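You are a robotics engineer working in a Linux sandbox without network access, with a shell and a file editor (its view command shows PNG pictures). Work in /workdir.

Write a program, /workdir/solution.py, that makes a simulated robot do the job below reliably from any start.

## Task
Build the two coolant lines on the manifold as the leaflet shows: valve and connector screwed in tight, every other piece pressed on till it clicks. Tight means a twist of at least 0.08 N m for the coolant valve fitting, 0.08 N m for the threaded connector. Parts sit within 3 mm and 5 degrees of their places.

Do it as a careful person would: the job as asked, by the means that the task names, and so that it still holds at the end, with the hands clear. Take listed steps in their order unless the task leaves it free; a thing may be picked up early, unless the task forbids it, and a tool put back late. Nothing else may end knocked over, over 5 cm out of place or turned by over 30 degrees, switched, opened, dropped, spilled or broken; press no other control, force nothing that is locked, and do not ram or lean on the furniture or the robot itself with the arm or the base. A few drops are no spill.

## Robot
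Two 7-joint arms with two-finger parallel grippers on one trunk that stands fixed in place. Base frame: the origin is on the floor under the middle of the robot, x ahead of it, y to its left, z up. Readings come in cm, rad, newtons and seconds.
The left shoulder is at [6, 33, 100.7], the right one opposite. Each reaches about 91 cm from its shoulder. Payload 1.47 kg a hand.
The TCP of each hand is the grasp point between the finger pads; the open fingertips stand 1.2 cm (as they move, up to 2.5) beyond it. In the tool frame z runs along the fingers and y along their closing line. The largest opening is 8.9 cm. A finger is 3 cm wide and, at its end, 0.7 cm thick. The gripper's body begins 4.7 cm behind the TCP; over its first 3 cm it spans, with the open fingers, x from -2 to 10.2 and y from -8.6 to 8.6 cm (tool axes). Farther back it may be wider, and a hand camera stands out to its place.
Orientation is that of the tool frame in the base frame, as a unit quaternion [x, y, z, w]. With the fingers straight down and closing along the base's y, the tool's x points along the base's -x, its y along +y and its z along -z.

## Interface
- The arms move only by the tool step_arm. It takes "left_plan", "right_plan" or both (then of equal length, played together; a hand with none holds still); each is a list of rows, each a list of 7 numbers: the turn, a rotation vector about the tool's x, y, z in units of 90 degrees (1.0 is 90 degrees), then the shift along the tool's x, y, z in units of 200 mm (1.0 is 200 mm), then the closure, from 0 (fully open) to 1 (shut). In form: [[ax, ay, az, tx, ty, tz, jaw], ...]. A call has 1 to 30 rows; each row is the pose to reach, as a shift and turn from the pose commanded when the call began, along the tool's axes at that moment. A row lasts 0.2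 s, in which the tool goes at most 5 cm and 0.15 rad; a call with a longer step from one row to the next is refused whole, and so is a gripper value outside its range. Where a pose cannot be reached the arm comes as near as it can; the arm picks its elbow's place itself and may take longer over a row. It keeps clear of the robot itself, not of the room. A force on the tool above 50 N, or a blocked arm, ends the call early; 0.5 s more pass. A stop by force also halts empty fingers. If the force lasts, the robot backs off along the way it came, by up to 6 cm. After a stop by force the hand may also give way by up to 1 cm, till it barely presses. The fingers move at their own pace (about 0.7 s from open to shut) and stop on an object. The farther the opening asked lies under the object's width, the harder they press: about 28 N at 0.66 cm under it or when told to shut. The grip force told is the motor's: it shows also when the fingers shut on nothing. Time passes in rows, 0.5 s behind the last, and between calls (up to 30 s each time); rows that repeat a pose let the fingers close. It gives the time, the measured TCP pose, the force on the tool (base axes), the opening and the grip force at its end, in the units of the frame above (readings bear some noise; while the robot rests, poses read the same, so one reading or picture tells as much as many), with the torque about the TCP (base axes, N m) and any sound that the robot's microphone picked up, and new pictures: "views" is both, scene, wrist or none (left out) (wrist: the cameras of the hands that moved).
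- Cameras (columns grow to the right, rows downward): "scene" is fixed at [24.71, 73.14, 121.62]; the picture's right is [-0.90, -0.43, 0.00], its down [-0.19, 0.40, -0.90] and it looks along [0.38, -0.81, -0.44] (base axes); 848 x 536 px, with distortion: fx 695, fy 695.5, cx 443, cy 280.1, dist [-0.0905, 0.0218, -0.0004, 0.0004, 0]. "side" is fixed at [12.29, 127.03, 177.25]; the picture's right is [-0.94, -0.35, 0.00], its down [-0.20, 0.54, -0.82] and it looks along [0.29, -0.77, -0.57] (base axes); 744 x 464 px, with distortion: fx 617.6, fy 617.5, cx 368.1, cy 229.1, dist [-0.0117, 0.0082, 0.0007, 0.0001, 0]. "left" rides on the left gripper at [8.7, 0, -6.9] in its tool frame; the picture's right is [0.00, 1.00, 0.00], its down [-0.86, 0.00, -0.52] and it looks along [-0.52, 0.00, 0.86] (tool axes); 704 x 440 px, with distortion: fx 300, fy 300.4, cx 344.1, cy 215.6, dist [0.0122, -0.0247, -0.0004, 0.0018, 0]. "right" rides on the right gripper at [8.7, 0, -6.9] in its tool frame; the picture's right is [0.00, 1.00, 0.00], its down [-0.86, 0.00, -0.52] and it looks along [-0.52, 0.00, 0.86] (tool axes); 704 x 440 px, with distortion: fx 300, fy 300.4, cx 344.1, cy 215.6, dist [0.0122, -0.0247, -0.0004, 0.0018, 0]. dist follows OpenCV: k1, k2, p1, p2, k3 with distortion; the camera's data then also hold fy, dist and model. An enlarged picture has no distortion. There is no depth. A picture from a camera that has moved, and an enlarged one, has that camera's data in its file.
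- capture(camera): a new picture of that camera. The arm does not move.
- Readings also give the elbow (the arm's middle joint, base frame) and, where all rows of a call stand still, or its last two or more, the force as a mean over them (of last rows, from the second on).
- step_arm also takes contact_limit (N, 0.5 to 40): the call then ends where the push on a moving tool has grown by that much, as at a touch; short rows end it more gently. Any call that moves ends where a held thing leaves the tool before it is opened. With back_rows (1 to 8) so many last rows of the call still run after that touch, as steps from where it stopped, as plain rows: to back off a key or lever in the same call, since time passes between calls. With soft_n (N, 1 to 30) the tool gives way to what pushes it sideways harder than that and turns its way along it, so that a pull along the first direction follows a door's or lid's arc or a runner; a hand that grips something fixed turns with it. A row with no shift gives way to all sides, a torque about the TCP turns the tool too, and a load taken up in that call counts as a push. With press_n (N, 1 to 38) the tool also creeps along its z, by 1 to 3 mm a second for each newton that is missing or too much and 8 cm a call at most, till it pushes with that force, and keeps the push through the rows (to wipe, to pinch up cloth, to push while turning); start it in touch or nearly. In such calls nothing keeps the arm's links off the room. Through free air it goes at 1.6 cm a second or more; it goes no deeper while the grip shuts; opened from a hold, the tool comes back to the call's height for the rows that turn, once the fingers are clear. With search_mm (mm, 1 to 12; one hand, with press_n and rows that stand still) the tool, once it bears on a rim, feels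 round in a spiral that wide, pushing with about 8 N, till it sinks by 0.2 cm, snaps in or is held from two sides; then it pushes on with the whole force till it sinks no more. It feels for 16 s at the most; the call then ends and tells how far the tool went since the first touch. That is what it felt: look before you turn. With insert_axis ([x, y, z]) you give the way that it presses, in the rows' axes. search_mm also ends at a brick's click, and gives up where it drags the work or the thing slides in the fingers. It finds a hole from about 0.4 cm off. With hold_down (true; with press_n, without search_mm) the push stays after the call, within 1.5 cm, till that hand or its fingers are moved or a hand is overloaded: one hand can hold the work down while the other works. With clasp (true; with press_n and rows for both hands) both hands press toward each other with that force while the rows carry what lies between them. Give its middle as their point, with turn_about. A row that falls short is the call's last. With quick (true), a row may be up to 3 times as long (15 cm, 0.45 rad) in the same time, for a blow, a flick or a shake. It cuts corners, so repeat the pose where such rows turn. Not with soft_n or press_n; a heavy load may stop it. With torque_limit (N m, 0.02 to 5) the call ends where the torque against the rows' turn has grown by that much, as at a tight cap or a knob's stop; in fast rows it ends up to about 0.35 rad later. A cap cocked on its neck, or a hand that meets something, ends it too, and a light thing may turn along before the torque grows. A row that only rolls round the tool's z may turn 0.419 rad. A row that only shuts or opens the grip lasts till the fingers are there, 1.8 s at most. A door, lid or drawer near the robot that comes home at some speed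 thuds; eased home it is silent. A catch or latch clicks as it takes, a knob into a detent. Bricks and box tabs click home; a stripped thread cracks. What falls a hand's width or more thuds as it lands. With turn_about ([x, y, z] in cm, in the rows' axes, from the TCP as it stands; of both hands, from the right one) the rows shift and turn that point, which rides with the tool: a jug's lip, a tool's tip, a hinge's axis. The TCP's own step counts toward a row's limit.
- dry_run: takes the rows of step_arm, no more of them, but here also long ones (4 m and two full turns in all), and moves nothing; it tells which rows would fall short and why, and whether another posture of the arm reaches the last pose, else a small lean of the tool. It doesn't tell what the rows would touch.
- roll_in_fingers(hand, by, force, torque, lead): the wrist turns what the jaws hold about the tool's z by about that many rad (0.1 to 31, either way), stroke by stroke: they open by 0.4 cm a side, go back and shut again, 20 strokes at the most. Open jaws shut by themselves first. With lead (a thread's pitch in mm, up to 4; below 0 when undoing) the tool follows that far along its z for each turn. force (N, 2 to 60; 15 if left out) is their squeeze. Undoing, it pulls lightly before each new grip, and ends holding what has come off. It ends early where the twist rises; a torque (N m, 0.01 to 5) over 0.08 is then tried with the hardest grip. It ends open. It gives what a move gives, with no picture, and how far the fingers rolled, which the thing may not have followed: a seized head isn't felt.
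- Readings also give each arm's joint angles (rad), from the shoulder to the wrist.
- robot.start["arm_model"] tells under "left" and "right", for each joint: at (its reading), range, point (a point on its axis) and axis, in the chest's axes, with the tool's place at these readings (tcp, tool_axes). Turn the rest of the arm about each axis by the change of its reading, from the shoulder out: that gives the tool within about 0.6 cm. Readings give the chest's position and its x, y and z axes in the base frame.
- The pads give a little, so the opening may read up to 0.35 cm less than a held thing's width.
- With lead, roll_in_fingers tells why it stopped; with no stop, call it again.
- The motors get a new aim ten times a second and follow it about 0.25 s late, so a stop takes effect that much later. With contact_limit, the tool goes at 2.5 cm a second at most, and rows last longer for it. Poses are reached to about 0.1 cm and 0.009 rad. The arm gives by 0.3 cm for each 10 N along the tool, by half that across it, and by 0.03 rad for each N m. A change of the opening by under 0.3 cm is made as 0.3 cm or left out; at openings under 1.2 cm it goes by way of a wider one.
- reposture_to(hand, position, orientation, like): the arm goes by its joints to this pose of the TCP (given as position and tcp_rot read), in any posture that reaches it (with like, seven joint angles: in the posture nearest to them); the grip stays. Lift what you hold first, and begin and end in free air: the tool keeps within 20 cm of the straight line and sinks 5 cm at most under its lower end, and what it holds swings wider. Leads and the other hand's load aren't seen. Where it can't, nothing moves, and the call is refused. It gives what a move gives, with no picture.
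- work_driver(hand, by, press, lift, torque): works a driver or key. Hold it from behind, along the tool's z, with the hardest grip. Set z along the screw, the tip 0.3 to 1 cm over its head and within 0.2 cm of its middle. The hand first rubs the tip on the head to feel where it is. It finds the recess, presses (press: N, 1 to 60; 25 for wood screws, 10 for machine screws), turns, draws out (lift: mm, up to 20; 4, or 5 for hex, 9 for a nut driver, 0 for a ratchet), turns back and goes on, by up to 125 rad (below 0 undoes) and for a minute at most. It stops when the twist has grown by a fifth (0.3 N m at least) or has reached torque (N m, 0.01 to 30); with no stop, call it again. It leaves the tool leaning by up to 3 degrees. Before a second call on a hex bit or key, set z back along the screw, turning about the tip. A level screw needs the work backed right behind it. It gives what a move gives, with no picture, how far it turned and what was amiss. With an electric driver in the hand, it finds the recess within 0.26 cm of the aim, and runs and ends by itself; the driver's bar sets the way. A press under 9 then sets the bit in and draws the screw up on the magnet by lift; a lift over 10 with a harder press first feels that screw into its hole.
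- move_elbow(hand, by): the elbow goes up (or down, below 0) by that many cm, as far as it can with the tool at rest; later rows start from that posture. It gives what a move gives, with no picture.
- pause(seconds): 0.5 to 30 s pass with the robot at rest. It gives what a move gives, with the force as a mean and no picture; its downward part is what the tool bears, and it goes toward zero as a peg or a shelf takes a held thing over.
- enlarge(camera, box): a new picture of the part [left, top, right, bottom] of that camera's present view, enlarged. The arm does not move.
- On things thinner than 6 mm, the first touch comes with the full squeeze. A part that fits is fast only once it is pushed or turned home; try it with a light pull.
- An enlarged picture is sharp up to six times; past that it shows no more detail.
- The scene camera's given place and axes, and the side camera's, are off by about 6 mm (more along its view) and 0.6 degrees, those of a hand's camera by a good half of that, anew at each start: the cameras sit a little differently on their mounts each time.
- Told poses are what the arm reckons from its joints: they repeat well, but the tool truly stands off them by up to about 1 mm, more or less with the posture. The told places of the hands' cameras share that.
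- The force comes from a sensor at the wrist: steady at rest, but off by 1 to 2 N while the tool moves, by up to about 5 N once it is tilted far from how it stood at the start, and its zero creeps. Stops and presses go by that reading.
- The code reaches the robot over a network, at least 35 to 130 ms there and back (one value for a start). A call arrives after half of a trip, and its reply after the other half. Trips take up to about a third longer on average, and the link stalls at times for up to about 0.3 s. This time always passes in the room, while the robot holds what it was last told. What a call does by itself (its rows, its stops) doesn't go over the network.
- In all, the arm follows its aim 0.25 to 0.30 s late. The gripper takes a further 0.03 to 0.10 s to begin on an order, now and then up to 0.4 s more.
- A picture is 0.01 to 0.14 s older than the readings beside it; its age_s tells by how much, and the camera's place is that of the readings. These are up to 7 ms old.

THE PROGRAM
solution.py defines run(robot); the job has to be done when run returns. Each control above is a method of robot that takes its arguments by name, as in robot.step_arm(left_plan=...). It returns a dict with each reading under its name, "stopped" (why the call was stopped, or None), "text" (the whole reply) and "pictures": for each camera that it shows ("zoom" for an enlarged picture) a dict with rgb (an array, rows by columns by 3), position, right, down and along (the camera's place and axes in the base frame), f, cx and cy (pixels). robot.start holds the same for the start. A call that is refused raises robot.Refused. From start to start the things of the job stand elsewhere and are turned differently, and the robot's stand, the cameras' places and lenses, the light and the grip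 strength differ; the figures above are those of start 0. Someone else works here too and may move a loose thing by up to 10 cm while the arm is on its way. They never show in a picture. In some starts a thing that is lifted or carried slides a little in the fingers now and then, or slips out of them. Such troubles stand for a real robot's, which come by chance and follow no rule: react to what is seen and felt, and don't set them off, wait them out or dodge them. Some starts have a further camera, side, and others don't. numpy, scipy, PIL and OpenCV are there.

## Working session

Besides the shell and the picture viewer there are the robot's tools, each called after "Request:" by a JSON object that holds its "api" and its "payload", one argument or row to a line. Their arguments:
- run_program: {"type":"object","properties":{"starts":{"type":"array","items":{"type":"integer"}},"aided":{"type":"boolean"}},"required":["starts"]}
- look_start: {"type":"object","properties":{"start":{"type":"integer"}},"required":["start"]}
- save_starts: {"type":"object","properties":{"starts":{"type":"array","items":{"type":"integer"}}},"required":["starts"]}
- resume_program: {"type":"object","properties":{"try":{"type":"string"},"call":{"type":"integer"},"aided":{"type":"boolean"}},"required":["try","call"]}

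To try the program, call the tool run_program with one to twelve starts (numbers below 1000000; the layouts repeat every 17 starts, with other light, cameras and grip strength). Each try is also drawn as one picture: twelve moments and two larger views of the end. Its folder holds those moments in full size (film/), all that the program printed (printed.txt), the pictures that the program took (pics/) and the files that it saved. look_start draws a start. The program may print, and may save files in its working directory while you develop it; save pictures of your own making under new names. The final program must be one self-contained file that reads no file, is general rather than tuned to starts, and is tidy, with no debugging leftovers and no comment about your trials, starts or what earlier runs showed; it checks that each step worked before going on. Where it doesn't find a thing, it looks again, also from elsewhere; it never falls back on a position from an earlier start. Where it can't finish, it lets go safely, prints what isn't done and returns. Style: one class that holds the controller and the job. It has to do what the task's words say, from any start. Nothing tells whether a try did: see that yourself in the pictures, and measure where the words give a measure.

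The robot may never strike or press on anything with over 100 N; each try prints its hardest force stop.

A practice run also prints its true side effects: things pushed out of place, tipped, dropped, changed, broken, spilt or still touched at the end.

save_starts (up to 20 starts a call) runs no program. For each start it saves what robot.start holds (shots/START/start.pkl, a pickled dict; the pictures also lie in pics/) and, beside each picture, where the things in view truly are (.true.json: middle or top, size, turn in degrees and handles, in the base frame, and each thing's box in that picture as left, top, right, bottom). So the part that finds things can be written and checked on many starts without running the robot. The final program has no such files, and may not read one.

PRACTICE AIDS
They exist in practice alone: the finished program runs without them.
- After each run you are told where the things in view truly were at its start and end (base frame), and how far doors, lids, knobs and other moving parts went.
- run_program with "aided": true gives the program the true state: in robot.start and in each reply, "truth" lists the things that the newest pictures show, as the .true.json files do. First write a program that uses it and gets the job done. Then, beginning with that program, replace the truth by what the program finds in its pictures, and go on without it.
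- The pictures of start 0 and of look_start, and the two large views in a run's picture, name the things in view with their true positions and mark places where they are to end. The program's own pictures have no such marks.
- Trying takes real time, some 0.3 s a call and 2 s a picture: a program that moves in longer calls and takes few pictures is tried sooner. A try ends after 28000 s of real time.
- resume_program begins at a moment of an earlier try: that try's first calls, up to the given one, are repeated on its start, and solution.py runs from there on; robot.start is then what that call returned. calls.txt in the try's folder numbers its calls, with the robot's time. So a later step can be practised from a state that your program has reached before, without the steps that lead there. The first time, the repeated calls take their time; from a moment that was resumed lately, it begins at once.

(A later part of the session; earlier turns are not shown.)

```bash
cd /workdir && sed -n 1,600p src/g_class.py
```

```text
# ---------------------------------------------------------------- the job

NO_LOAD = np.zeros((0, 3))
TIGHT_NM, TIGHTENING = 0.12, 0.245
SEATING_PUSH, GRIP_BEARS, PADS_RUB, HARDEST_PUSH, ARM_STIFFNESS = 8, 25, 6, 34, 20
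ASKEW, MOST_ASKEW, BRANCH_ASKEW, BRANCH_SPRING = np.radians([2.5, 4.3, 3.5, 2.0])
WALL_GAP = 13.5
ATTEMPTS = 6


class Setback(Exception):
    """A step did not work out; the scene is looked at anew."""


class CoolantLines:
    def __init__(self, robot):
        self.robot = robot
        self.state = dict(robot.start)
        self.lens = {hand: robot.start["pictures"][hand] for hand in HANDS}
        self.arms = {hand: arm_geometry(robot.start, hand) for hand in HANDS}
        self.white = {hand: white_of(make_view(self.lens[hand], 1, np.zeros(6), WIDEST, pose())) for hand in HANDS}
        self.mount = {hand: np.zeros(6) for hand in HANDS}
        self.bench = {hand: pose() for hand in HANDS}
        self.opening = {hand: WIDEST for hand in HANDS}
        self.aim = {hand: self.told(hand) for hand in HANDS}
        self.idle = {hand: np.zeros(6) for hand in HANDS}
        self.resting = dict.fromkeys(HANDS)
        self.hands, self.active, self.ends, self.lane = [], None, None, None
        self.steps, self.step, self.loose, self.held, self.laid = leaflet_steps(), None, [], None, []
        self.ground = unmapped_bench()
        self.terrain = make_terrain(self.ground)
        self.clicks, self.setbacks, self.random = 0, 0, np.random.default_rng(0)

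    # ------------------------------------------------------------ readings and plain moves

    def call(self, control, **arguments):
        try:
            reply = getattr(self.robot, control)(**arguments)
        except self.robot.Refused as refusal:
            raise Setback(f"{control} was refused: {refusal}") from refusal
        self.state.update(reply)
        heard = " ".join(line for line in reply["text"].splitlines() if "heard" in line)
        self.clicks += "snap" in heard or "click" in heard
        doubtful = self.step if "pop" in heard else None
        while doubtful and doubtful.below:
            doubtful.fast = doubtful.done = False
            doubtful = doubtful.below
        return reply

    def told(self, hand):
        return pose(Rotation.from_quat(self.state[hand + "_tcp_rot"]).as_matrix(), self.state[hand + "_position"])

    def tool(self, hand):
        return inverse(self.bench[hand]) @ self.told(hand)

    def aimed(self, hand):
        return inverse(self.bench[hand]) @ self.aim[hand]

    def joints(self, hand):
        return np.array(self.state[hand + "_joint angles"])

    def width(self, hand):
        return self.state[hand + "_gripper_width"]

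    def wrench(self, hand):
        """The force and the torque on the tool as read, in the bench's axes."""
        readings = np.array([self.state[hand + "_ft_force"], self.state[hand + "_ft_torque"]])
        return (readings @ self.bench[hand][:3, :3]).ravel()

    def borne(self, hand):
        """How much force and torque have changed since the hand was last free."""
        return self.wrench(hand) - self.idle[hand]

    def shoulder(self, hand):
        return carry(inverse(self.bench[hand]), self.arms[hand].shoulder)

    def rows(self, hand, steps, **options):
        """Plays steps (a turn in rad and a shift in cm, in the tool's axes) with the present opening."""
        jaw = float(np.clip(1 - self.opening[hand] / WIDEST, 0, 1))
        plan = [[*map(float, np.asarray(step) / ([np.pi / 2] * 3 + [20] * 3)), jaw] for step in steps]
        reply = self.call("step_arm", **{hand + "_plan": plan}, **options)
        self.aim[hand] = self.aim[hand] @ pose(rot(steps[-1][:3]), steps[-1][3:])
        if reply["stopped"] or "press_n" in options:
            self.aim[hand] = self.told(hand)
        return reply

    def grip(self, hand, opening):
        self.opening[hand] = opening
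        self.rows(hand, np.zeros((2, 6)))

    def glide(self, hand, goal, stride=1.5, swing=0.12, **options):
        """Moves the tool straight to a pose, and tells whether something stopped it."""
        way = inverse(self.aim[hand]) @ self.bench[hand] @ goal
        turn, shift = rot_vector(way[:3, :3]), way[:3, 3]
        count = int(np.clip(np.ceil(max(length(shift) / stride, length(turn) / swing)), 1, 29))
        shares = [*np.arange(1, count + 1) / count, 1]
        return self.rows(hand, np.outer(shares, [*turn, *shift]), **options)["stopped"]

    def move_freely(self, hand, goal, stride=1.5):
        """Moves the tool straight to a pose where nothing should be in its way."""
        for _ in range(2):
            stopped = self.glide(hand, goal, stride, contact_limit=8)
            self.aim[hand], miss = self.told(hand), apart(self.tool(hand), goal)[0]
            if stopped or miss < 0.13:
                break
        if stopped or miss > 0.5:
            raise Setback("the hand was held up on its way")
        self.idle[hand] = self.wrench(hand)

    def relax(self, hand):
        """Gives way to what pushes on the tool, till little of that is left."""
        self.glide(hand, self.tool(hand), 0.4)
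        for _ in range(4):
            force = self.borne(hand)[:3]
            if length(force) < 3:
                break
            self.glide(hand, shifted(self.aimed(hand), force / ARM_STIFFNESS), 0.2)
        self.aim[hand] = self.told(hand)

    def twist(self, hand, angle, **options):
        """Turns the tool about the upright through its TCP, and tells whether something stopped it."""
        return self.glide(hand, turned(self.aimed(hand), rot_z(angle), self.aimed(hand)[:3, 3]), **options)

    def lead(self, hand, goal):
        """Takes the fingertips to a pose against a resistance: as the arm gives, its aim is led on by the miss."""
        aim, tip = goal, fingertip(self.width(hand)) * Z
        for _ in range(6):
            self.glide(hand, aim, 0.25, 0.08)
            miss = carry(goal, tip) - carry(self.tool(hand), tip)
            if not 0.025 < length(miss[:2]) < 1.0 or length(self.borne(hand)[:3]) > 12:
                break
            aim = shifted(aim, miss * [0.8, 0.8, 0])

    def settle(self, hand, force, lowest):
        """Pushes a held part down till a click, this force or this height, giving way where a ball guides it aside."""
        clicks = self.clicks
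        for _ in range(32):
            borne = self.borne(hand)[:3]
            if self.clicks > clicks or borne[2] > force or self.tool(hand)[2, 3] < lowest:
                break
            aside = np.clip(borne * [0.8, 0.8, 0] / ARM_STIFFNESS, -0.15, 0.15)
            self.glide(hand, shifted(self.aimed(hand), aside - 0.13 * Z), 0.1)

    def wiggle(self, hand):
        """Circles the tool a little about its aim, so that what it presses on a ball does not stick halfway."""
        angles = np.linspace(0, 4 * np.pi, 21)
        shifts = np.minimum(0.2, 0.5 * np.sin(angles / 4))[:, None] * (rot_z(angles) @ X) @ self.tool(hand)[:3, :3]
        self.rows(hand, np.hstack([0 * shifts, shifts]))

    def feel_in(self, hand, force, reach):
        """Presses down, feeling round for the hole under what the hand holds."""
        down = -self.tool(hand)[2, :3]
        self.rows(hand, np.zeros((3, 6)), press_n=force, search_mm=reach, insert_axis=down.tolist())
        self.relax(hand)

    def push(self, hand, force):
        """Pushes straight down from a light touch till there is a click or this force; tells whether there was.

        The arm gives under the load, also sideways, so its aim is led on by what it has given.
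        """
        start, clicks = self.tool(hand), self.clicks
        aim, borne = self.aimed(hand), 0.0
        while self.clicks == clicks and borne < force:
            given = (start - self.tool(hand))[:3, 3]
            if given[2] >= 1.0 or start[2, 3] - aim[2, 3] >= 3.5:
                break
            aim = shifted(aim, given * [1, 1, 0] - np.clip((force - borne) / ARM_STIFFNESS, 0.12, 0.4) * Z)
            if self.glide(hand, aim, 0.1):
                break
            borne = self.borne(hand)[2]
        self.relax(hand)
        return self.clicks > clicks or borne >= force

    def whim(self):
        """A little chance in a choice, so that a step that did not work out is tried in another way."""
        return 0.15 * min(self.setbacks, 3) * self.random.normal()

    def view(self, hand, picture):
        return make_view(picture, self.white[hand], self.mount[hand], self.width(hand), self.bench[hand])

    def look(self, hand, box):
        return self.view(hand, self.call("enlarge", camera=hand, box=[int(v) for v in box])["pictures"]["zoom"])

    def look_at(self, hand, target, radius):
        """An enlarged view of what lies around a target."""
        lens = self.lens[hand]
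        size = np.array(lens["rgb"].shape[1::-1])
        seen = carry(inverse(self.tool(hand) @ CAMERA), target)
        half = np.minimum(lens["f"] * radius / max(seen[2], 1) * np.array([1.3, 1]), size / 2)
        middle = np.clip([lens["cx"], lens["cy"]] + lens["f"] * seen[:2] / max(seen[2], 1), half, size - half)
        return self.look(hand, (*(middle - half), *(middle + half)))

    # ------------------------------------------------------------ postures and routes

    def arm_places(self, hand, joints):
        """The tool's pose and the centres of balls that cover the arm, in the bench frame."""
        tools, balls = forward(self.arms[hand], joints)
        to_bench = inverse(self.bench[hand])
        return to_bench @ tools, carry(to_bench, balls)

    def set_lane(self, trust):
        """The arms stay within the bench's ends, where walls may stand, or else no farther out than the shoulders."""
        right, left = trust * self.ends + [WALL_GAP, -WALL_GAP]
        self.lane = min(right, self.shoulder("right")[1] - 1.5), max(left, self.shoulder("left")[1] + 1.5)
        self.resting = dict.fromkeys(HANDS)
        self.resting = {hand: self.rest_posture(hand) for hand in HANDS}

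    def arm_room(self, hand, joints, terrain=None):
        """The room to spare between an arm and the bench, its ends and the robot's trunk.

        With a terrain to plan on, the other arm is taken to be at rest; else things count as they are now.
        """
        tools, balls = self.arm_places(hand, joints)
        own = carry(self.bench[hand], balls)
        mine = np.concatenate([balls, carry(tools, HAND_BALLS)], -2)
        gaps_to = [mine[..., 1] - self.lane[0], self.lane[1] - mine[..., 1],
                   np.maximum(own[..., 0] - PLATFORM_FRONT, own[..., 2] - PLATFORM_TOP - 2) - ARM_RADIUS,
                   length(own[..., 5:, :2] - self.arms[hand].shoulder[:2]) - 17]
        other = HANDS[hand == "left"]
        other_joints = self.resting[other] if terrain else self.joints(other)
        if other_joints is not None:
            their_tool, theirs = self.arm_places(other, other_joints)
            theirs = np.vstack([theirs, carry(their_tool, HAND_BALLS)])
            gaps_to.append(length(mine[..., None, :] - theirs).min(-1) - 2 * ARM_RADIUS - 3)
        over_bench = headroom((terrain or self.terrain).arm, balls) - ARM_RADIUS
        return np.minimum(over_bench, np.concatenate(gaps_to, -1).min(-1))

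    def posture(self, hand, tool, near=None, terrain=None):
        """The easiest clear posture for a tool pose and its cost, or None; only such as an arm takes by itself."""
        joints = postures(self.arms[hand], self.bench[hand] @ tool)
        cost = strain(self.arms[hand], joints)
        if near is not None:
            cost = cost + 0.15 * length(joints - near)
        order = np.argsort(cost)[:60]
        order = order[~np.tril(length(joints[order, None] - joints[order]) < 1.2, -1).any(1)]
        order = order[self.arm_room(hand, joints[order], terrain) > 0] if len(order) else order
        return Record(joints=joints[order[0]], cost=cost[order[0]]) if len(order) else None

    def load(self, hand):
        holds = self.held and self.held.hand == hand
        return carry(self.held.pose, self.held.part.shape.points[::9]) if holds else NO_LOAD

    def hand_room(self, hand, tools):
        """How far the hand and its load pass over everything."""
        fingers, body = hand_points(round(self.width(hand), 1))
        return headroom(self.terrain.passing, carry(tools, np.vstack([fingers[::5], body, self.load(hand)])))

    def courses(self, hand, begin, end, least_room):
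        """Ways for the TCP between two postures, the lowest first: its places, and the share of the swing done at each.

        What the hand holds may fall, so it is first of all kept to the middle of the bench and just over things, and
        on a long way behind the manifold.
        """
        def room_along(places, shares):
            turns = self.arm_places(hand, begin + shares[:, None] * (end - begin))[0][:, :3, :3]
            return self.hand_room(hand, pose(turns, places))

        first, swung, last = self.arm_places(hand, np.linspace(begin, end, 3))[0][:, :3, 3]
        straight, swing = (first + last) / 2, abs(end - begin).max()
        depths = (6, 0) if abs(last[1] - first[1]) > 8 else (0,)
        for depth, early, spare in product(depths, (0.65, 0.3), (0.4, 2.5)) if self.held else ():
            inward, onward = (spot + (np.clip(spot[0], depth, 10) - spot[0]) * X for spot in (first, last))
            places, shares = in_steps([first, inward, inward, onward, last], [0, 0, early, 1, 1], swing)
            places[:, 2] = min(first[2], last[2])
            need = places[:, 2] + np.maximum(0, least_room + spare - room_along(places, shares))
            places[:, 2] = (need - 1.5 * abs(np.subtract.outer(*[np.arange(len(need))] * 2))).max(1)
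            yield in_steps([first, *places, last], [0, *shares, 1], swing)
        for rise, middle in product((0, 3, 6, 10, 15, 21), (straight, swung, (-9, *straight[1:]))):
            corners = np.array([first, first, middle, last, last])
            if self.held:
                corners[2, 0] = max(corners[2, 0], -3)
            corners[1:4, 2] = np.maximum(corners[1:4, 2], max(first[2], last[2]) + rise if rise else 0)
            course = in_steps(corners, [0, 0, 0.5, 1, 1], swing)
            if room_along(*course).min() > least_room - 1:
                yield course

    def routes(self, hand, begin, end, slack=0.0):
        """Ways from one posture toward another that keep clear of everything, and farther where the elbow may swing.

        Without slack, none of them stretches the arm out.
        """
        def rooms(joints):
            room = self.arm_room(hand, joints)
            return np.array([room.min(), (room - 7 * (freedom(arm, joints) < 0.07)).min()])

        arm, ends = self.arms[hand], np.array([begin, end])
        tools = self.arm_places(hand, ends)[0]
        arm_rooms = np.minimum(-1, rooms(ends) - 0.5) - slack
        hand_room = min(1.5, self.hand_room(hand, tools).min() - 0.3) - slack / 2
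        least_bend = min(arm.straight + 0.26, begin[3] - 0.01) - slack
< truncated lines 291-326 >
...hand, way[-1], via)[1], joints) is not None:
                return way, via
        for goal, slack in product([joints, *vias], (0.0, 2.0)):
            way = next(self.routes(hand, here, goal, slack), None)
            if way is not None:
                return way, goal
        raise Setback("no clear way for the arm")

    def travel(self, hand, joints):
        """Takes the arm to a posture through free air."""
        tried = []
        for _ in range(7):
            way, goal = self.way_to(hand, joints, tried)
            if self.go_along(hand, way):
                self.bring_elbow(hand, goal)
                if goal is joints:
                    return
                tried.append(goal)
        raise Setback("the arm does not take the posture")

    def go_along(self, hand, way):
        """Leads the tool as these postures would, and tells whether the arm has kept to them to the end."""
        effort = np.cumsum(np.where(freedom(self.arms[hand], way) < 0.13, 4, 1))
        for piece in np.split(way, 1 + np.flatnonzero(np.diff(effort * (effort[-1] // 13 + 1) // (effort[-1] + 1)))):
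            tools = forward(self.arms[hand], piece)[0]
            steps = inverse(self.aim[hand]) @ tools
            reply = self.rows(hand, np.hstack([rot_vector(steps[:, :3, :3]), steps[:, :3, 3]]))
            distance, angle = apart(self.told(hand), tools[-1])
            self.aim[hand] = self.told(hand) if distance > 0.25 or angle > 0.03 else self.aim[hand]
            if reply["stopped"] or distance > 1 or angle > 0.1:
                raise Setback(f"the arm did not get through: {reply['stopped'] or 'it fell short'}")
            if abs(self.joints(hand) - piece[-1]).max() > 0.25:
                return False
        return True

    def swivel(self, hand, joints, goal):
        """How far the elbow can be raised, with the tool at rest, toward where a goal has it; and the posture then."""
        arm = self.arms[hand]
        way = steer(arm, np.linspace(joints, goal, 8), forward(arm, joints)[0][None])
        heights = forward(arm, way)[1][:, 0, 2]
        end = heights.argmax() or -1
        clear = self.arm_room(hand, way).min() > min(-1.5, self.arm_room(hand, joints) - 0.5)
        lift = heights[end] - heights[0]
        return (lift, way[end]) if clear and abs(lift) > 0.6 else (0.0, joints)

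    def bring_elbow(self, hand, goal):
        lift = self.swivel(hand, self.joints(hand), goal)[0]
        if lift:
            self.call("move_elbow", hand=hand, by=float(lift))

    def above(self, hand, tool, least):
        """A tool pose raised till hand and load pass over everything."""
        return shifted(tool, max(least, 1.8 - self.hand_room(hand, tool)) * Z)

    def hover(self, hand, tool, near, least):
        found = (self.posture(hand, self.above(hand, tool, least), near)
                 or self.posture(hand, self.above(hand, tool, 2.0), near))
        if found is None:
            raise Setback("the arm cannot get above the place")
        self.travel(hand, found.joints)

    def rise(self, hand, least):
        self.move_freely(hand, self.above(hand, self.tool(hand), least))

    def rest_posture(self, hand):
        """A posture out of the other arm's way: before the own shoulder, with the hand's camera turned outward."""
        shoulder, plans = self.arms[hand].shoulder, []
        side = np.sign(shoulder[1])
        for ahead, outward, spin in product((36, 41, 46, 51), (8, 4, 0, -5, -10), (1.5, 0.8, 0)):
            place = shoulder[0] + ahead, shoulder[1] + side * outward, self.bench[hand][2, 3] + 33
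            tool = inverse(self.bench[hand]) @ pose(rot_z(side * spin) @ TOOL_DOWN, place)
            found = self.posture(hand, tool, terrain=self.terrain)
            if found:
                room = min(4, self.arm_room(hand, found.joints, self.terrain))
                plans.append((0.5 * found.cost + 0.1 * (ahead - outward) - 0.5 * spin - 0.3 * room, found.joints))
        return min(plans, key=lambda plan: plan[0])[1] if plans else self.joints(hand)

    def rest(self, hand):
        if max(apart(self.told(hand), forward(self.arms[hand], self.resting[hand])[0])) > 0.5:
            self.travel(hand, self.resting[hand])

    def use(self, hand):
        if self.active != hand:
            self.rest(HANDS[hand == "left"])
            self.active = hand

    # ------------------------------------------------------------ looking

    def vantages(self, hand, target, distance):
        """Postures from which the hand's camera sees a target clear of the fingers."""
        self.use(hand)
        self.grip(hand, WIDEST)
        outward = target - self.shoulder(hand)
        found = []
        for heading, pitch, spin in product((np.arctan2(outward[1], outward[0]), 0.0, 0.7, -0.7),
                                            np.radians([0, 20, 40, 60, 80]), np.radians(np.arange(0, 360, 45))):
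            turn = rot_z(heading) @ rot_y(-pitch) @ TOOL_DOWN @ rot_z(spin)
            sight = turn @ CAMERA[:3, :3] @ unit([0, -0.25, 1])
            tool = pose(turn, target - distance * sight - turn @ CAMERA[:3, 3])
            spot = sight[2] < -0.45 and self.hand_room(hand, tool) > 1.5 and self.posture(hand, tool, self.joints(hand))
            if spot:
                hidden = headroom(self.terrain.fingers[2], target - np.arange(3, distance, 0.3)[:, None] * sight) < 0
                found.append(Record(joints=spot.joints, cost=spot.cost + 2 * hidden, sight=sight, turn=turn))
        return found

    def go_to_vantage(self, hand, spots, dislike):
        """Takes the camera to the best of these vantages that the arm can get to."""
        if not spots:
            raise Setback("no place to look from")
        spots = sorted(spots, key=lambda spot: spot.cost + dislike(spot) + 2 * self.whim())[:6]
        spot = next((spot for spot in spots if self.route(hand, self.joints(hand), spot.joints) is not None), spots[0])
        self.travel(hand, spot.joints)
        return spot

    def close_views(self, hand, target, radius, steepness, toward=None, count=2):
        """Near views of a target from different sides, looking down about this steeply and about this way."""
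        def dislike(spot):
            astray = 0 if toward is None else 1 - unit(spot.sight[:2]) @ toward[:2]
            return (4 * abs(spot.sight[2] + steepness) + 4 * astray
                    + sum(0.2 * length(spot.joints - old.joints) + 5 * max(0, 1 - angle_between(spot.sight, old.sight))
                          for old in taken))

        spots, taken, views = [], [], []
        for distance in (14, 18, 23, 28):
            spots += self.vantages(hand, target, distance) if len(spots) < 40 else []
        for _ in range(count):
            taken.append(self.go_to_vantage(hand, spots, dislike))
            views.append(self.look_at(hand, target, radius))
        return views

    def nearest_hand(self, point):
        return min(self.hands, key=lambda hand: length(point - self.shoulder(hand)) - 4 * (hand == self.active))

    def roll_and_look(self, hand):
        """A view with the hand a little higher and its wrist rolled on toward the middle of its range."""
        joints = self.joints(hand)
        before, after = forward(self.arms[hand], [joints, joints - np.copysign(0.4, joints[6]) * np.eye(7)[6]])[0]
        self.glide(hand, shifted(self.tool(hand) @ inverse(before) @ after, 1.5 * Z), contact_limit=8)
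        return self.view(hand, self.call("capture", camera=hand)["pictures"][hand])

    def find_bench(self):
        """Finds the manifold in views from both hands, turned so that the fingers do not hide it in all of them."""
        views = [self.view(hand, self.lens[hand]) for hand in HANDS]
        for _ in range(2):
            views += [self.roll_and_look(hand) for hand in 2 * HANDS]
            bench, score = find_manifold(views)
            if score > 0.55:
                bench = squared_to_edge(views, bench)
                self.bench, self.ends = {hand: bench for hand in HANDS}, bench_ends(views, bench)
                self.set_lane(0.88)
                return
        raise Setback("the manifold is not to be seen")

    def calibrate_hand(self, hand):
        """Measures the bench frame, as this arm reckons it, and its camera's mount from views of the manifold."""
        target = BLOCK_TOP / 2 * Z
        far = self.vantages(hand, target, 25)
        near = self.vantages(hand, target, 15) + self.vantages(hand, target, 17) or far
        seen, views = [], []

        def sameness(spot):
            differences = [0.5 * length(rot_vector(spot.turn @ old.turn.T)) + 2 * angle_between(spot.sight, old.sight)
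                           for old in seen]
            return -2.5 * min(differences, default=-2 * spot.sight[2])

        while len(views) < 18:
            seen.append(self.go_to_vantage(hand, near if len(views) % 3 else far, sameness))
            views.append(self.look_at(hand, target, 9))
            if len(views) in (12, 15, 18):
                bench, mount, marks = calibrate(views, find_manifold(views, pose())[0])
                if marks >= 24:
                    self.bench.update({each: self.bench[hand] @ bench for each in HANDS if each not in self.hands})
                    self.mount[hand] = mount
                    self.hands.append(hand)
                    self.set_lane(0.88)
                    return
        print(f"The {hand} camera could not be calibrated.")

    def built(self):
        return [step.part for step in self.steps if step.part]

    def others(self, part):
        return [other for other in self.loose if other is not part]

    def terrain_with(self, parts):
        return make_terrain(with_parts(self.ground, parts))

    def remap(self):
        self.terrain = self.terrain_with(self.loose + self.built())

    def survey(self, distance=30.0):
        """Looks over the whole bench: finds the loose parts and maps all else."""
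        stations = [((-3, beside, 0), (0, 0, -1)) for beside in (-29, 0, 29)]
        stations += [((7, beside, 0), (0, 0, -1)) for beside in (-16, 16)]
        stations += [((3, beside, 0), (0.6, 0.01 * beside, -1)) for beside in (-35, -11, 11, 33)]
        first = self.nearest_hand(self.tool(self.active)[:3, 3]) == "left"
        views, (height, width) = [], self.lens["left"]["rgb"].shape[:2]
        for target, sight in sorted(stations, key=lambda station: station[0][1], reverse=first):
            hand = self.nearest_hand(target)
            try:
                self.go_to_vantage(hand, self.vantages(hand, np.array(target, float), distance),
                                   lambda spot: 5 * angle_between(spot.sight, sight) + 1.5 * (1 + spot.turn[1, 1]))
            except Setback:
                continue
            views += [self.look(hand, (left * width, 0, (left + 0.57) * width, 0.68 * height)) for left in (0, 0.43)]
        if len(views) < 6:
            raise Setback("the bench cannot be looked over")
        self.ends = np.sort([*self.ends, *bench_ends(views, pose())])[[0, -1]]
        front, back = free_depth(views)
        wanted = [step.shape for step in self.steps if not step.part]
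        self.loose = find_parts(views, (BACK > front - 2) & (BACK < back + 1) & (BESIDE < 48), wanted, self.built())
        self.ground = map_ground(views, front, back, self.loose + self.built())
        self.remap()
        self.set_lane(1.0)

    def inspect(self, part, views):
        """Fits a loose part and its neighbours to near views."""
        everything = self.loose + self.built()
        for near in sorted(self.loose, key=lambda other: distance_between(other, part)):
            if distance_between(near, part) < 7:
                trial = Record(shape=near.shape, frame=near.frame)
                if refine(trial, views, [other for other in everything if other is not near]) > 0.42:
                    near.frame = trial.frame
                elif near is part:
                    raise Setback(f"the {part.shape.name} is not where it was")
        self.remap()

    # ------------------------------------------------------------ planning

    def approach(self, hand, tool, terrain, near=None):
        """The posture for a tool pose that the arm can also come down to from over everything, or None."""
        found = self.posture(hand, tool, near, terrain)
        rise = max(5.5, 2.0 - headroom(terrain.passing, carry(tool, np.vstack(hand_points(3.0)))))
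        raised = found and self.posture(hand, shifted(tool, rise * Z), found.joints, terrain)
        return found if raised and abs(raised.joints - found.joints)[5:].max() < 1.5 else None

    def best_pinch(self, part, others, hands, purpose, sequel):
        """The best way for one of the hands to take a part that also allows what is to follow, or None.

        The sequel gives the worth of what follows, or None, from a hand, the part's pose in it and the width.
        """
        terrain = self.terrain_with(others)
        options = pinches(part, terrain, purpose)
        for option in options:
            option.merit += self.whim()
        plans, settled, worth = [], set(), {}
        for option in sorted(options, key=lambda option: -option.merit):
            held, attitude = inverse(option.tool) @ part.frame, np.round(option.tool[:3, :3], 2).tobytes()
            for hand in hands if attitude not in settled else ():
                key = hand, *np.round(8 * held[:3, 2]), *np.round(4 * held[:3, 3])
                if key not in worth:
                    worth[key] = sequel(hand, held, option.width)
                if worth[key] is not None:
                    settled.add(attitude)
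                    found = self.approach(hand, option.tool, terrain)
                    if found:
                        value = option.merit + worth[key] - 0.4 * found.cost + 0.2 * (hand == self.active)
                        plans.append(Record(**vars(option), hand=hand, joints=found.joints, held=held, purpose=purpose,
                                            value=value))
            if len(plans) > 24:
                break
        return max(plans, key=lambda plan: plan.value, default=None)

    def best_tool(self, hand, tools, terrain, near=None):
        """Of tool poses with their merit, the best one that the arm reaches, or None."""
        plans = []
        outward = unit((tools[0][0][:3, 3] - self.shoulder(hand)) * [1, 1, 0]) if tools else None
        for tool, merit in sorted(tools, key=lambda entry: -entry[1] - entry[0][:3, 2] @ outward):
            found = self.approach(hand, tool, terrain, near) if len(plans) < 5 else None
            if found:
                plans.append(Record(tool=tool, joints=found.joints, value=merit - 0.4 * found.cost))
        return max(plans, key=lambda plan: plan.value, default=None)

    def fitting_pinch(self, part, step, hands):
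        """The best way to take a part from where it lies straight to its place, with the earlier steps done."""
```

```bash
cd /workdir && sed -n 600,1181p src/g_class.py
```

```text
        """The best way to take a part from where it lies straight to its place, with the earlier steps done."""
        earlier = self.steps[:self.steps.index(step)]
        others = [other for other in self.others(part) if self.step_of(other) not in earlier]
        others += [before.part or before for before in earlier]
        terrain = self.terrain_with(others)

        def sequel(hand, held, width):
            plan = self.best_tool(hand, upright_tools(step, held, width, terrain, True), terrain)
            return plan and plan.value

        return self.best_pinch(part, others, hands, FITTING, sequel)

    def step_of(self, part):
        """The last step that may still need this part."""
        return [step for step in self.steps if step.shape is part.shape and not step.part][-1]

    def lies_ready(self, part):
        """Whether the fingers get a good hold of a part where it lies, in a way that fits its step."""
        plan = self.fitting_pinch(part, self.step_of(part), self.hands)
        return plan is not None and plan.merit > 2.0

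    def places_for(self, part, clear_of):
        """Free spots, each as a list of poses for a part: first where it would lie ready, then anywhere else."""
        heights = with_parts(self.ground, self.others(part) + self.built())
        here, around, spare = part.frame, spread(heights, 0.8), []
        spots = [spot for spot in free_spots(heights, part.shape)
                 if not clear_of or length(spot - middle_of(clear_of)) > 12]
        used = [spot for shape, spot in self.laid if shape is part.shape]
        for spot in sorted(spots[:8], key=lambda spot: sum(length(spot - old) < 2 for old in used)):
            ready, free = [], []
            for heading in np.radians([0, 180, 90, 270, 45, 135, 225, 315]):
                part.frame = laid_down(part.shape, spot, heading, pose(TOOL_DOWN.T) @ here)
                if headroom(around, carry(part.frame, part.shape.skin)) > -0.1 and max(apart(part.frame, here)) > 0.7:
                    (ready if self.lies_ready(part) else free).append((spot, heading))
            part.frame = here
            if free and length(spot - carry(here, part.shape.middle)) > 5:
                spare.append(free)
            if ready:
                yield ready
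        yield from spare

    def moving_pinch(self, part, places, hands, purpose):
        """The best way to take a part to one of these places."""
        others = self.others(part) + self.built()
        terrain = self.terrain_with(others)

        def sequel(hand, held, width):
            plan = self.best_tool(hand, laying_tools(part.shape, places, held, width, terrain, 1.2), terrain)
            return plan and plan.value

        return self.best_pinch(part, others, hands, purpose, sequel)

    def ease(self, part, others, purpose=MOVING):
        """The merit of the best way to pick a part up at all, among these others and what is built."""
        plan = self.best_pinch(part, others + self.built(), self.hands, purpose, lambda *_: 0.0)
        return plan.merit if plan else -np.inf

    # ------------------------------------------------------------ handling

    def plan_closely(self, part, planner):
        """Looks closely at a loose part and brings the hand above it, as the planner (given the hands) says."""
        plan = planner(self.hands)
        if plan is None:
            return None
        hand, middle = plan.hand, middle_of(part)
        self.inspect(part, self.close_views(hand, middle, 7.0, 0.87, count=4 if part.shape is VALVE else 2))
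        plan = planner([hand])
        if plan:
            self.hover(hand, plan.tool, plan.joints, 5.5)
            heights = with_parts(self.ground, self.others(part) + self.built())
            if coverage(part.shape, part.frame, self.look_at(hand, middle, 7.0), heights) < 0.7:
                raise Setback(f"the {part.shape.name} has been moved")
        return plan

    def take(self, part, planner):
        """Picks up a loose part as the planner says, and tells whether it found a way."""
        plan = self.plan_closely(part, planner)
        if plan is None:
            return False
        hand = plan.hand
        self.grip(hand, plan.opening)
        self.move_freely(hand, shifted(plan.tool, -2.2 * plan.down))
        touched = self.glide(hand, plan.tool, 0.25, contact_limit=3)
        miss = (self.tool(hand) - plan.tool)[:3, 3]
        if touched:
            self.glide(hand, shifted(self.tool(hand), -0.02 * plan.down))
        if -miss @ plan.down > max(0.2, plan.depth - 0.3):
            raise Setback(f"the fingers met something beside the {part.shape.name}")
        self.grip(hand, 0.0)
        slack = WIDEST if plan.purpose == GATHERING else 0.8 * (part.shape is VALVE)
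        if not max(0.5, plan.width - 0.5 - slack) < self.width(hand) < plan.width + 0.3 + slack:
            raise Setback(f"the fingers did not close on the {part.shape.name}")
        slid = (self.tool(hand) - plan.tool)[:3, 3] @ plan.tool[:3, :3] * [1, 0, 1]
        self.held = Record(hand=hand, part=part, pose=shifted(plan.held, -slid), width=self.width(hand))
        if part.shape is VALVE and plan.purpose == FITTING:
            self.held.pose[1, 3] = np.sign(self.held.pose[1, 1]) * (self.held.width / 2 - 1.08)
        self.loose.remove(part)
        self.remap()
        self.move_freely(hand, shifted(self.tool(hand), -1.5 * plan.down), 0.5)
        self.rise(hand, 3.5)
        self.check_hold()
        return True

    def check_hold(self):
        """Makes sure that the part is still in the fingers, and sees how it sits there."""
        hand, shape = self.held.hand, self.held.part.shape
        if abs(self.width(hand) - self.held.width) > 0.5:
            raise Setback(f"the {shape.name} slipped out of the fingers")
        tool = self.tool(hand)
        frame = tool @ self.held.pose
        view = self.look_at(hand, carry(frame, shape.middle), shape.radius + 1.2)
        firm = np.diag([0.7, 0.7 if shape is VALVE else 3.0, 0.7, 2.5, 2.5, 2.5]) @ np.kron(np.eye(2), tool[:3, :3].T)
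        alike = [other for other in self.loose + self.built() if other.shape.colour == shape.colour]
        for spreads in ((0.6, 0.4, 0.3, 0.2), (0.15, 0.1, 0.07, 0.07, 0.05)):
            frame = fit(shape, frame, evidence(shape, frame, [view], alike, 2 * spreads[0]), spreads, firm)
        if coverage(shape, frame, view) < 0.25:
            raise Setback(f"the {shape.name} is not seen in the fingers")
        ends = np.outer([0, shape.height], Z)
        if length(carry(frame, ends) - carry(tool @ self.held.pose, ends)).max() > 0.18:
            self.held.pose = inverse(tool) @ frame

    def release(self, opening):
        """Opens the fingers a little beyond a width, and tells where the part is left."""
        hand, part = self.held.hand, self.held.part
        part.frame, self.held = self.tool(hand) @ self.held.pose, None
        self.grip(hand, min(WIDEST, opening + 0.15 + 2 * PLAY))
        return part

    def lay_down(self, places):
        hand = self.held.hand
        tools = laying_tools(self.held.part.shape, places, self.held.pose, self.held.width, self.terrain, 2.5)
        plan = self.best_tool(hand, tools, self.terrain, self.joints(hand))
        if plan is None:
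            raise Setback(f"no place to lay the {self.held.part.shape.name} down")
        self.hover(hand, plan.tool, plan.joints, 4.0)
        self.move_freely(hand, shifted(plan.tool, 1.2 * Z))
        self.glide(hand, shifted(plan.tool, -0.1 * Z), 0.15, contact_limit=2.5)
        self.loose.append(self.release(self.width(hand)))
        self.remap()
        self.rise(hand, 4.0)

    def move_aside(self, part, clear_of=None, purpose=MOVING):
        """Moves a part to a better place, and tells whether the fingers could get at it."""
        if self.ease(part, self.others(part), purpose) > -np.inf:
            for places in self.places_for(part, clear_of):
                if self.take(part, lambda hands: self.moving_pinch(part, places, hands, purpose)):
                    self.laid.append((part.shape, places[0][0]))
                    self.lay_down(places)
                    return True
        return False

    def gather(self, part):
        """Fetches a part out of a corner with whatever hold there is, and looks how it has come to lie."""
        moved = self.move_aside(part, purpose=GATHERING)
        if moved:
            self.survey()
        return moved

    def uncover(self, part):
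        """Moves away a neighbour that hinders the fingers, and tells whether one could be moved."""
        alone = self.ease(part, [])
        eases = {other: self.ease(part, [other]) for other in self.others(part) if distance_between(other, part) < 12}
        return any(self.move_aside(other, part) for other in sorted(eases, key=eases.get) if eases[other] < alone - 0.1)

    def best_push(self, part, hands):
        """The best way for one of the hands to push a part to where it has more room, or None."""
        heights = with_parts(self.ground, self.others(part) + self.built())
        terrain, plans = make_terrain(heights), []

        def worth(placed):
            ease = max((pinch.merit for pinch in pinches(placed, terrain, MOVING)), default=0)
            return ease + room_around(placed, heights) + 0.05 * min(length(placed.frame[:2, 3]), 14)

        least = worth(part) + 0.3
        gains = [(shift, worth(placed) - least) for shift, placed in slides(part, heights)]
        for aside in (0, 0.6, 1.2, 1.8, 2.4):
            for (shift, gain), side in product(gains, {aside, -aside}):
                tools = pushing_tools(part, shift, side, terrain, self.terrain) if gain > 0 else []
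                for hand in hands:
                    plan = self.best_tool(hand, tools, self.terrain)
                    if plan and self.posture(hand, shifted(plan.tool, shift), plan.joints, terrain):
                        plans.append(Record(tool=plan.tool, joints=plan.joints, hand=hand, shift=shift,
                                            value=plan.value + gain - 0.08 * length(shift)))
            if plans:
                return max(plans, key=lambda plan: plan.value)
        return None

    def nudge(self, part):
        """Pushes a part out of a tight place with the fingertips, and tells whether there was a way."""
        plan = self.plan_closely(part, lambda hands: self.best_push(part, hands))
        if plan is None:
            return False
        hand = plan.hand
        self.grip(hand, 0.0)
        self.move_freely(hand, shifted(plan.tool, 2.5 * Z))
        if not self.glide(hand, plan.tool, 0.25, contact_limit=3):
            self.glide(hand, shifted(plan.tool, plan.shift + 0.5 * unit(plan.shift)), 0.3, contact_limit=5)
            self.glide(hand, shifted(self.tool(hand), -0.3 * unit(plan.shift)))
        self.rise(hand, 4.0)
        self.survey()
        return True

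    def lay_out(self):
        """Moves the parts so that each lies ready for its step, while nothing stands in the way yet."""
        dealt_with, stuck = [], []
        for _ in range(16):
            part = next((part for part in self.loose if part not in dealt_with and not self.lies_ready(part)), None)
            if part is None:
                return
            remedies = (self.nudge, self.gather) if stuck.count(part.shape) < 2 else (self.gather, self.nudge)
            if self.move_aside(part):
                dealt_with.append(part)
            elif not self.uncover(part):
                stuck.append(part.shape)
                if not any(remedy(part) for remedy in remedies):
                    dealt_with.append(part)

    def fetch(self, step):
        for _ in range(6):
            parts = [part for part in self.loose if part.shape is step.shape]
            if not parts:
                raise Setback(f"the {step.shape.name} is not to be found")
            parts.sort(key=lambda part: length(part.frame[:2, 3]))
            if any(self.take(part, lambda hands: self.fitting_pinch(part, step, hands)) for part in parts):
                return
            remedies = self.move_aside, self.uncover, self.gather, self.nudge
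            if not any(remedy(part) for remedy in remedies for part in parts):
                break
        raise Setback(f"the fingers cannot get at the {step.shape.name}")

    def set_on(self, step):
        """Carries the held part to its port or ball, and leaves it standing there."""
        hand, name = self.held.hand, step.shape.name
        tools = upright_tools(step, self.held.pose, self.held.width, self.terrain)
        plan = self.best_tool(hand, tools, self.terrain, self.joints(hand))
        if plan is None:
            raise Setback(f"the {name} is not held in a way that fits")
        foot = plan.tool @ self.held.pose
        self.hover(hand, plan.tool, plan.joints, 3.0)
        self.move_freely(hand, shifted(plan.tool, 2.5 * Z))
        self.check_hold()
        options = [tool for tool, _ in upright_tools(step, self.held.pose, self.held.width, self.terrain)]
        goal = min(options, key=lambda tool: length(rot_vector(tool[:3, :3] @ plan.tool[:3, :3].T)), default=None)
        if goal is None or length(rot_vector(goal[:3, :3] @ plan.tool[:3, :3].T)) > 0.6:
            raise Setback(f"the {name} has slid in the fingers")
        clear = 1.9 if step.shape is FLAT_NOZZLE else 1.3
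        self.move_freely(hand, shifted(goal, (clear + 0.5) * Z), 0.5)
        self.move_freely(hand, shifted(goal, clear * Z), 0.25)
        clicked = self.seat(step, goal)
        step.part = self.release(max(self.width(hand), np.ptp(step.shape.points @ self.held.pose[1, :3])))
        step.part.frame[:3, 3], step.fast = foot[:3, 3], clicked
        self.remap()
        self.rise(hand, 2.0)

    def seat(self, step, goal):
        """Lowers the held part into its port or onto its ball, and tells whether it clicked.

        A nozzle rides high on its ball till it snaps on, so it is pressed as hard as the grip bears. The pads that
        hold the flat one rub on the bead below, and would pull the hose off if they were drawn back shut.
        """
        hand, clicks = self.held.hand, self.clicks

        def height():
            return (self.tool(hand) - goal)[2, 3] * (self.clicks == clicks)

        def press(force):
            if step.below and self.clicks == clicks:
                self.settle(hand, force, goal[2, 3] - 0.4)

        self.glide(hand, shifted(goal, -0.25 * Z), 0.1, contact_limit=4)
        if step.shape is not FLAT_NOZZLE:
            for _ in range(2):
                if step.below and height() > SEATED + 0.12:
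                    press(SEATING_PUSH)
                    self.wiggle(hand)
            if height() > (0.7 if step.below else 0.22):
                self.feel_in(hand, SEATING_PUSH, 4)
            press(SEATING_PUSH)
            if height() > (0.7 if step.below else 0.45):
                raise Setback(f"the {step.shape.name} did not find its place")
        if step.shape.swivels:
            press(GRIP_BEARS + PADS_RUB * (step.shape is FLAT_NOZZLE))
        self.relax(hand)
        return self.clicks > clicks

    def reach_down(self, frame, headings, opening, turn):
        """Brings a hand above a frame with its fingers along the frame's axis, in one of these headings.

        It has to be able to make a turn, given as a rotation vector, from there.
        """
        plans = []
        for hand, heading in product(self.hands, headings):
            tool = frame @ pose(rot_z(heading) @ TOOL_DOWN, fingertip(opening) * Z)
            found = [self.posture(hand, turned(tool, rot(share * turn), frame[:3, 3]), terrain=self.terrain)
                     for share in (0, 0.5, 1)]
            if all(found) and abs(found[0].joints - found[2].joints).max() < length(turn) + 0.8:
                plans.append((sum(f.cost for f in found) / 3 + 0.1 * length(found[0].joints - self.joints(hand))
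                              - (hand == self.active), hand, tool, found[0].joints))
        if not plans:
            raise Setback("no arm reaches the place from above")
        _, hand, tool, joints = min(plans, key=lambda plan: plan[0])
        self.use(hand)
        self.hover(hand, tool, joints, 3.0)
        self.grip(hand, opening)
        return hand, tool

    def pinch_top(self, step, turn, headings=None, crown=None):
        """Takes a part that stands in its place from above, so that it can be given a turn."""
        shape, axis = step.shape, step.part.frame[:3, 2]
        height, width = crown or shape.crown
        headings = headings or ((0, 180) if shape.wide else range(0, 360, 30))
        hand, tool = self.reach_down(shifted(step.part.frame, height * axis), np.radians(headings), width + 1.35, turn)
        self.move_freely(hand, shifted(tool, (shape.height - height + 0.25) * axis))
        self.move_freely(hand, tool, 0.3)
        self.grip(hand, 0.0)
        if abs(self.width(hand) - width) > 0.3:
            raise Setback(f"the fingers did not close on the {shape.name}")
        return hand, tool

    def turn_in_port(self, step, twist):
        """Lifts a fitting just off its thread, turns it and sets it down again."""
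        hand, tool = self.pinch_top(step, twist * Z)
        self.glide(hand, shifted(tool, 0.27 * Z), 0.1)
        self.twist(hand, twist)
        self.glide(hand, shifted(self.tool(hand), -0.5 * Z), 0.08, contact_limit=4)
        self.let_go_of_top(hand)
        step.part.frame = step.part.frame @ pose(rot_z(twist))

    def let_go_of_top(self, hand):
        self.relax(hand)
        self.grip(hand, self.width(hand) + 1.35)
        self.rise(hand, 2.0)

    def screw_in(self, step):
        """Starts a fitting's thread under a light push, and runs it in till a little of it is left."""
        hand, tool = self.pinch_top(step, -0.8 * Z)
        self.glide(hand, shifted(tool, -0.3 * Z), 0.1)
        self.twist(hand, -0.8)
        self.glide(hand, self.tool(hand))
        self.call("roll_in_fingers", hand=hand, by=THREAD_TURNS * 2 * np.pi - 1.3, force=15, torque=0.06,
                  lead=THREAD_PITCH_MM)
        self.aim[hand], step.part.frame[2, 3] = self.told(hand), step.frame[2, 3]
        self.let_go_of_top(hand)

    def tighten(self, step):
        """Turns a fitting on in small steps till it resists enough, and tells whether it did."""
        hand, twists = self.pinch_top(step, -1.9 * Z)[0], [0.0, 0.0]
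        while len(twists) < 22 and np.mean(twists[-2:]) < TIGHT_NM:
            self.twist(hand, -0.1 if max(twists[-2:]) < 0.05 else -0.04)
            twists.append(self.borne(hand)[5])
        tight = np.mean(twists[-2:]) >= TIGHT_NM
        if tight and step.shape is CONNECTOR:
            self.twist(hand, -TIGHTENING, swing=0.04)
        self.let_go_of_top(hand)
        return tight

    def turn_valve_on(self, step, angle):
        """Turns the tight valve on, or back, by its body, which bears more twist than its ball."""
        hand = self.pinch_top(step, -angle * Z, headings=(90, 270), crown=(2.4, 2.15))[0]
        self.twist(hand, -angle, swing=0.03)
        self.let_go_of_top(hand)
        step.part.frame = step.part.frame @ pose(rot_z(-angle))

    def unscrew(self, step):
        """Takes the valve off its thread and leaves it standing in the port."""
        step.fast = False
        self.turn_valve_on(step, -0.6)
        hand = self.pinch_top(step, 0.8 * Z)[0]
        for _ in range(3):
            if self.call("roll_in_fingers", hand=hand, by=-4 * np.pi, force=15, lead=-THREAD_PITCH_MM)["stopped"]:
                break
        self.aim[hand] = self.told(hand)
        self.glide(hand, shifted(self.tool(hand), -1.0 * Z), 0.08, contact_limit=4)
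        self.let_go_of_top(hand)

    def press_on(self, step):
        """Takes a part on its ball from above, turns it as it is to stand and, unless it is fast, presses it home."""
        stands = step.part.frame
        turn = rot_vector(step.frame[:3, :3] @ stands[:3, :3].T)
        hand = self.pinch_top(step, turn)[0]
        spring = step.fast * step.shape.swivels * (0.015 * unit(turn * [1, 1, 0]) + 0.1 * turn * [1, 1, 0])
        self.lead(hand, turned(self.tool(hand), rot(spring) @ rot(turn), carry(stands, JOINT)))
        step.fast = step.fast or self.push(hand, HARDEST_PUSH)
        self.let_go_of_top(hand)
        step.part.frame = step.frame

    def measure(self, step, steepness):
        """Looks at a step's place, notes how its part stands there and tells how far that is from finished, or None."""
        shape, middle = step.shape, carry(step.frame, step.shape.middle)
        facing = step.part.frame[:3, 1] if shape is VALVE else None
        views = self.close_views(self.nearest_hand(middle), middle, shape.radius + 2.5, steepness, facing)
        others, starts = [part for part in self.built() + self.loose if part is not step.part], [step.part.frame]
        if shape.swivels:
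            starts += [step.frame @ turned(pose(rot_z(twist)), rot(0.35 * lean), JOINT) for lean in (X, -X, Y, -Y)
                       for twist in np.radians([0, 60, 120] if shape.wide else [0])]
        trials = [Record(shape=shape, frame=frame) for frame in starts]
        scores = [refine(trial, views, others, 0.4) for trial in trials]
        seen = inverse(step.frame) @ trials[int(np.argmax(scores))].frame
        offset, tilt = carry(seen, JOINT) - JOINT, angle_between(seen[:3, 2], Z)
        lean = rot(tilt * unit(np.cross(Z, seen[:3, 2])))
        twist = yaw_of(lean.T @ seen[:3, :3])
        if shape is not VALVE:
            twist = shape.wide * ((twist + np.pi / 2) % np.pi - np.pi / 2)
        highest, most_tilt = (1.0, 0.7) if shape.swivels else (0.75, 0.25)
        unseen = max(scores) < (0.15 if self.carried_by(step) else 0.3)
        if unseen or length(offset[:2]) > 0.4 or offset[2] > highest or tilt > most_tilt:
            return None
        stands = turned(pose(rot_z(twist)), lean if shape.swivels else np.eye(3), JOINT)
        step.part.frame = step.frame @ shifted(stands, max(offset[2], 0) * Z)
        self.remap()
        return Record(high=offset[2], twist=twist, askew=np.hypot(tilt, twist))

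    def examine(self, step):
        found = self.measure(step, 0.55) or self.measure(step, 0.85)
        if found is None:
            self.forget(step)
            raise Setback(f"the {step.shape.name} does not stand in its place")
        return found

    def carried_by(self, step):
        return [above for above in self.steps if above.below is step and above.part]

    def forget(self, step):
        step.part, step.fast, step.done = None, False, False
        for above in self.carried_by(step):
            self.forget(above)

    def screw_tight(self, step):
        """Screws a fitting tight. Its thread takes whole turns, so the valve's handle is first set as it is to end.

        It is set by turning against the thread, which would otherwise catch too early.
        """
        found = self.examine(step)
        if found.high > 0.25:
            for _ in range(7 if step.shape is VALVE else 0):
                if abs(found.twist - THREAD_CATCH) > 0.035:
                    self.turn_in_port(step, min((THREAD_CATCH - found.twist) % (2 * np.pi), 2))
                    found = self.examine(step)
            self.screw_in(step)
        step.fast = any(self.tighten(step) for _ in range(4))
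        found = self.examine(step)
        for _ in range(2):
            if step.fast and 0.035 < found.twist < 0.5:
                self.turn_valve_on(step, found.twist)
                found = self.examine(step)
        return found

    def fasten(self, step):
        """Screws a fitting tight, and the valve anew if its handle has ended askew."""
        found = self.screw_tight(step)
        for _ in range(2):
            if step.fast and abs(found.twist) > MOST_ASKEW:
                self.unscrew(step)
                found = self.screw_tight(step)
        return found

    def click_on(self, step):
        """Presses a part on till it clicks, and aims a nozzle till it stands as it should."""
        found = self.examine(step)
        for _ in range(5):
            if not step.fast or step.shape.swivels and found.askew > ASKEW:
                self.press_on(step)
                found = self.examine(step)
        return found

    def branch_twist(self, step):
        """How far the branch is turned, told from where its nozzles stand, as they hide its balls."""
        middle = carry(step.frame, step.shape.height * Z)
        views = self.close_views(self.nearest_hand(middle), middle, 6.5, 0.7)
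        nozzles = [Record(shape=above.shape, frame=above.frame) for above in self.carried_by(step)]
        others = [part for part in self.built() if part.shape is not ROUND_NOZZLE]
        if len(nozzles) < 2 or any(refine(a, views, others + [b], 0.4) < 0.4 for a, b in permutations(nozzles)):
            return 0.0
        span = carry(nozzles[1].frame, JOINT) - carry(nozzles[0].frame, JOINT)
        return np.arctan2(-span[0], span[1])

    def aim_branch(self, step):
        """Turns the branch on its ball by a nozzle's foot, till it stands as it should. It springs back a little."""
        nozzle, foot = self.carried_by(step)[0], step.frame[:3, 3]
        for _ in range(3):
            twist = self.branch_twist(step)
            if abs(twist) < BRANCH_ASKEW:
                return
            turn = -twist - np.copysign(BRANCH_SPRING, twist)
            nozzle.part.frame = turned(nozzle.frame, rot_z(twist), foot)
            hand = self.pinch_top(nozzle, turn * Z, headings=(0, 180), crown=(0.3, 2.0))[0]
            self.lead(hand, turned(self.tool(hand), rot_z(turn), foot))
            self.let_go_of_top(hand)
            nozzle.part.frame = nozzle.frame

    def carry_out(self, step):
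        self.step = step
        if step.part is None:
            self.fetch(step)
            self.set_on(step)
        if step.fast and step.shape is BRANCH and self.carried_by(step):
            self.aim_branch(step)
        elif self.carried_by(step):  # It is pressed home through the part that it carries.
            self.examine(step)
        else:
            found = self.click_on(step) if step.below else self.fasten(step)
            step.fast &= found.high < 0.25
            if not step.fast:
                raise Setback(f"the {step.shape.name} is not home")
            if step.shape.swivels and found.askew > MOST_ASKEW:
                raise Setback(f"the {step.shape.name} stands askew")
        step.done = True

    def work_up_to(self, step):
        """Carries out a step, after any earlier one that has come undone."""
        step.done = False
        for _ in range(len(self.steps) + 2):
            undone = [other for other in self.steps[:self.steps.index(step) + 1] if not other.done]
            if not undone:
                return
            self.carry_out(undone[0])
        raise Setback("the line keeps coming apart")

    def clear_hand(self):
        """Lays down what is still held, and gets the hand clear of things."""
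        hand = self.active
        if self.held and self.width(hand) > 0.5:
            self.glide(hand, self.above(hand, self.tool(hand), 1.0), contact_limit=15)
            spots = free_spots(with_parts(self.ground, self.loose + self.built()), self.held.part.shape)
            self.lay_down(list(product(spots[:4], np.radians(np.arange(0, 360, 45)))))
        self.held = None
        if self.opening[hand] == 0:
            self.grip(hand, self.width(hand) + 2 * PLAY)
        self.glide(hand, self.above(hand, self.tool(hand), 1.0), contact_limit=15)

    def recover(self):
        self.clear_hand()
        self.survey(30.0 - 3 * (self.setbacks % 3))

    def persist(self, action, remedy):
        """Does something, again after a remedy each time it does not work out, and tells whether it did."""
        for self.setbacks in range(ATTEMPTS):
            try:
                if self.setbacks:
                    remedy()
                action()
                return True
            except (Setback, ValueError, cv2.error) as setback:
                print(f"Setback: {setback}.")
        return False

    def prepare(self):
        if self.ends is None:
            self.find_bench()
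        for hand in sorted(HANDS, key=lambda hand: -length(self.shoulder(hand))):
            if hand not in self.hands and length(self.shoulder(hand)[:2]) < 78:
                self.calibrate_hand(hand)
        if not self.hands:
            raise Setback("no camera could be calibrated")
        self.set_lane(1.0)
        self.survey()

    def build(self):
        """Carries out the steps, and at the end goes once more over the parts that later work may have turned."""
        self.persist(self.lay_out, self.recover)
        movable = [step for step in self.steps if step.shape.swivels or step.shape is BRANCH]
        for step in [step for step in self.steps if not step.done] + movable:
            if not self.persist(lambda: self.work_up_to(step), self.recover):
                return

    def withdraw(self):
        if self.held or self.opening[self.active] == 0:
            self.clear_hand()
        for hand in HANDS:
            self.rest(hand)

    def run(self):
        if self.persist(self.prepare, lambda: self.active and self.clear_hand()):
            self.build()
        if self.active:
            self.persist(self.withdraw, self.clear_hand)
        undone = [step.shape.name for step in self.steps if not step.done]
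        print("Not done: " + ", ".join(undone) if undone else "Both coolant lines are built.")


def run(robot):
    CoolantLines(robot).run()
```

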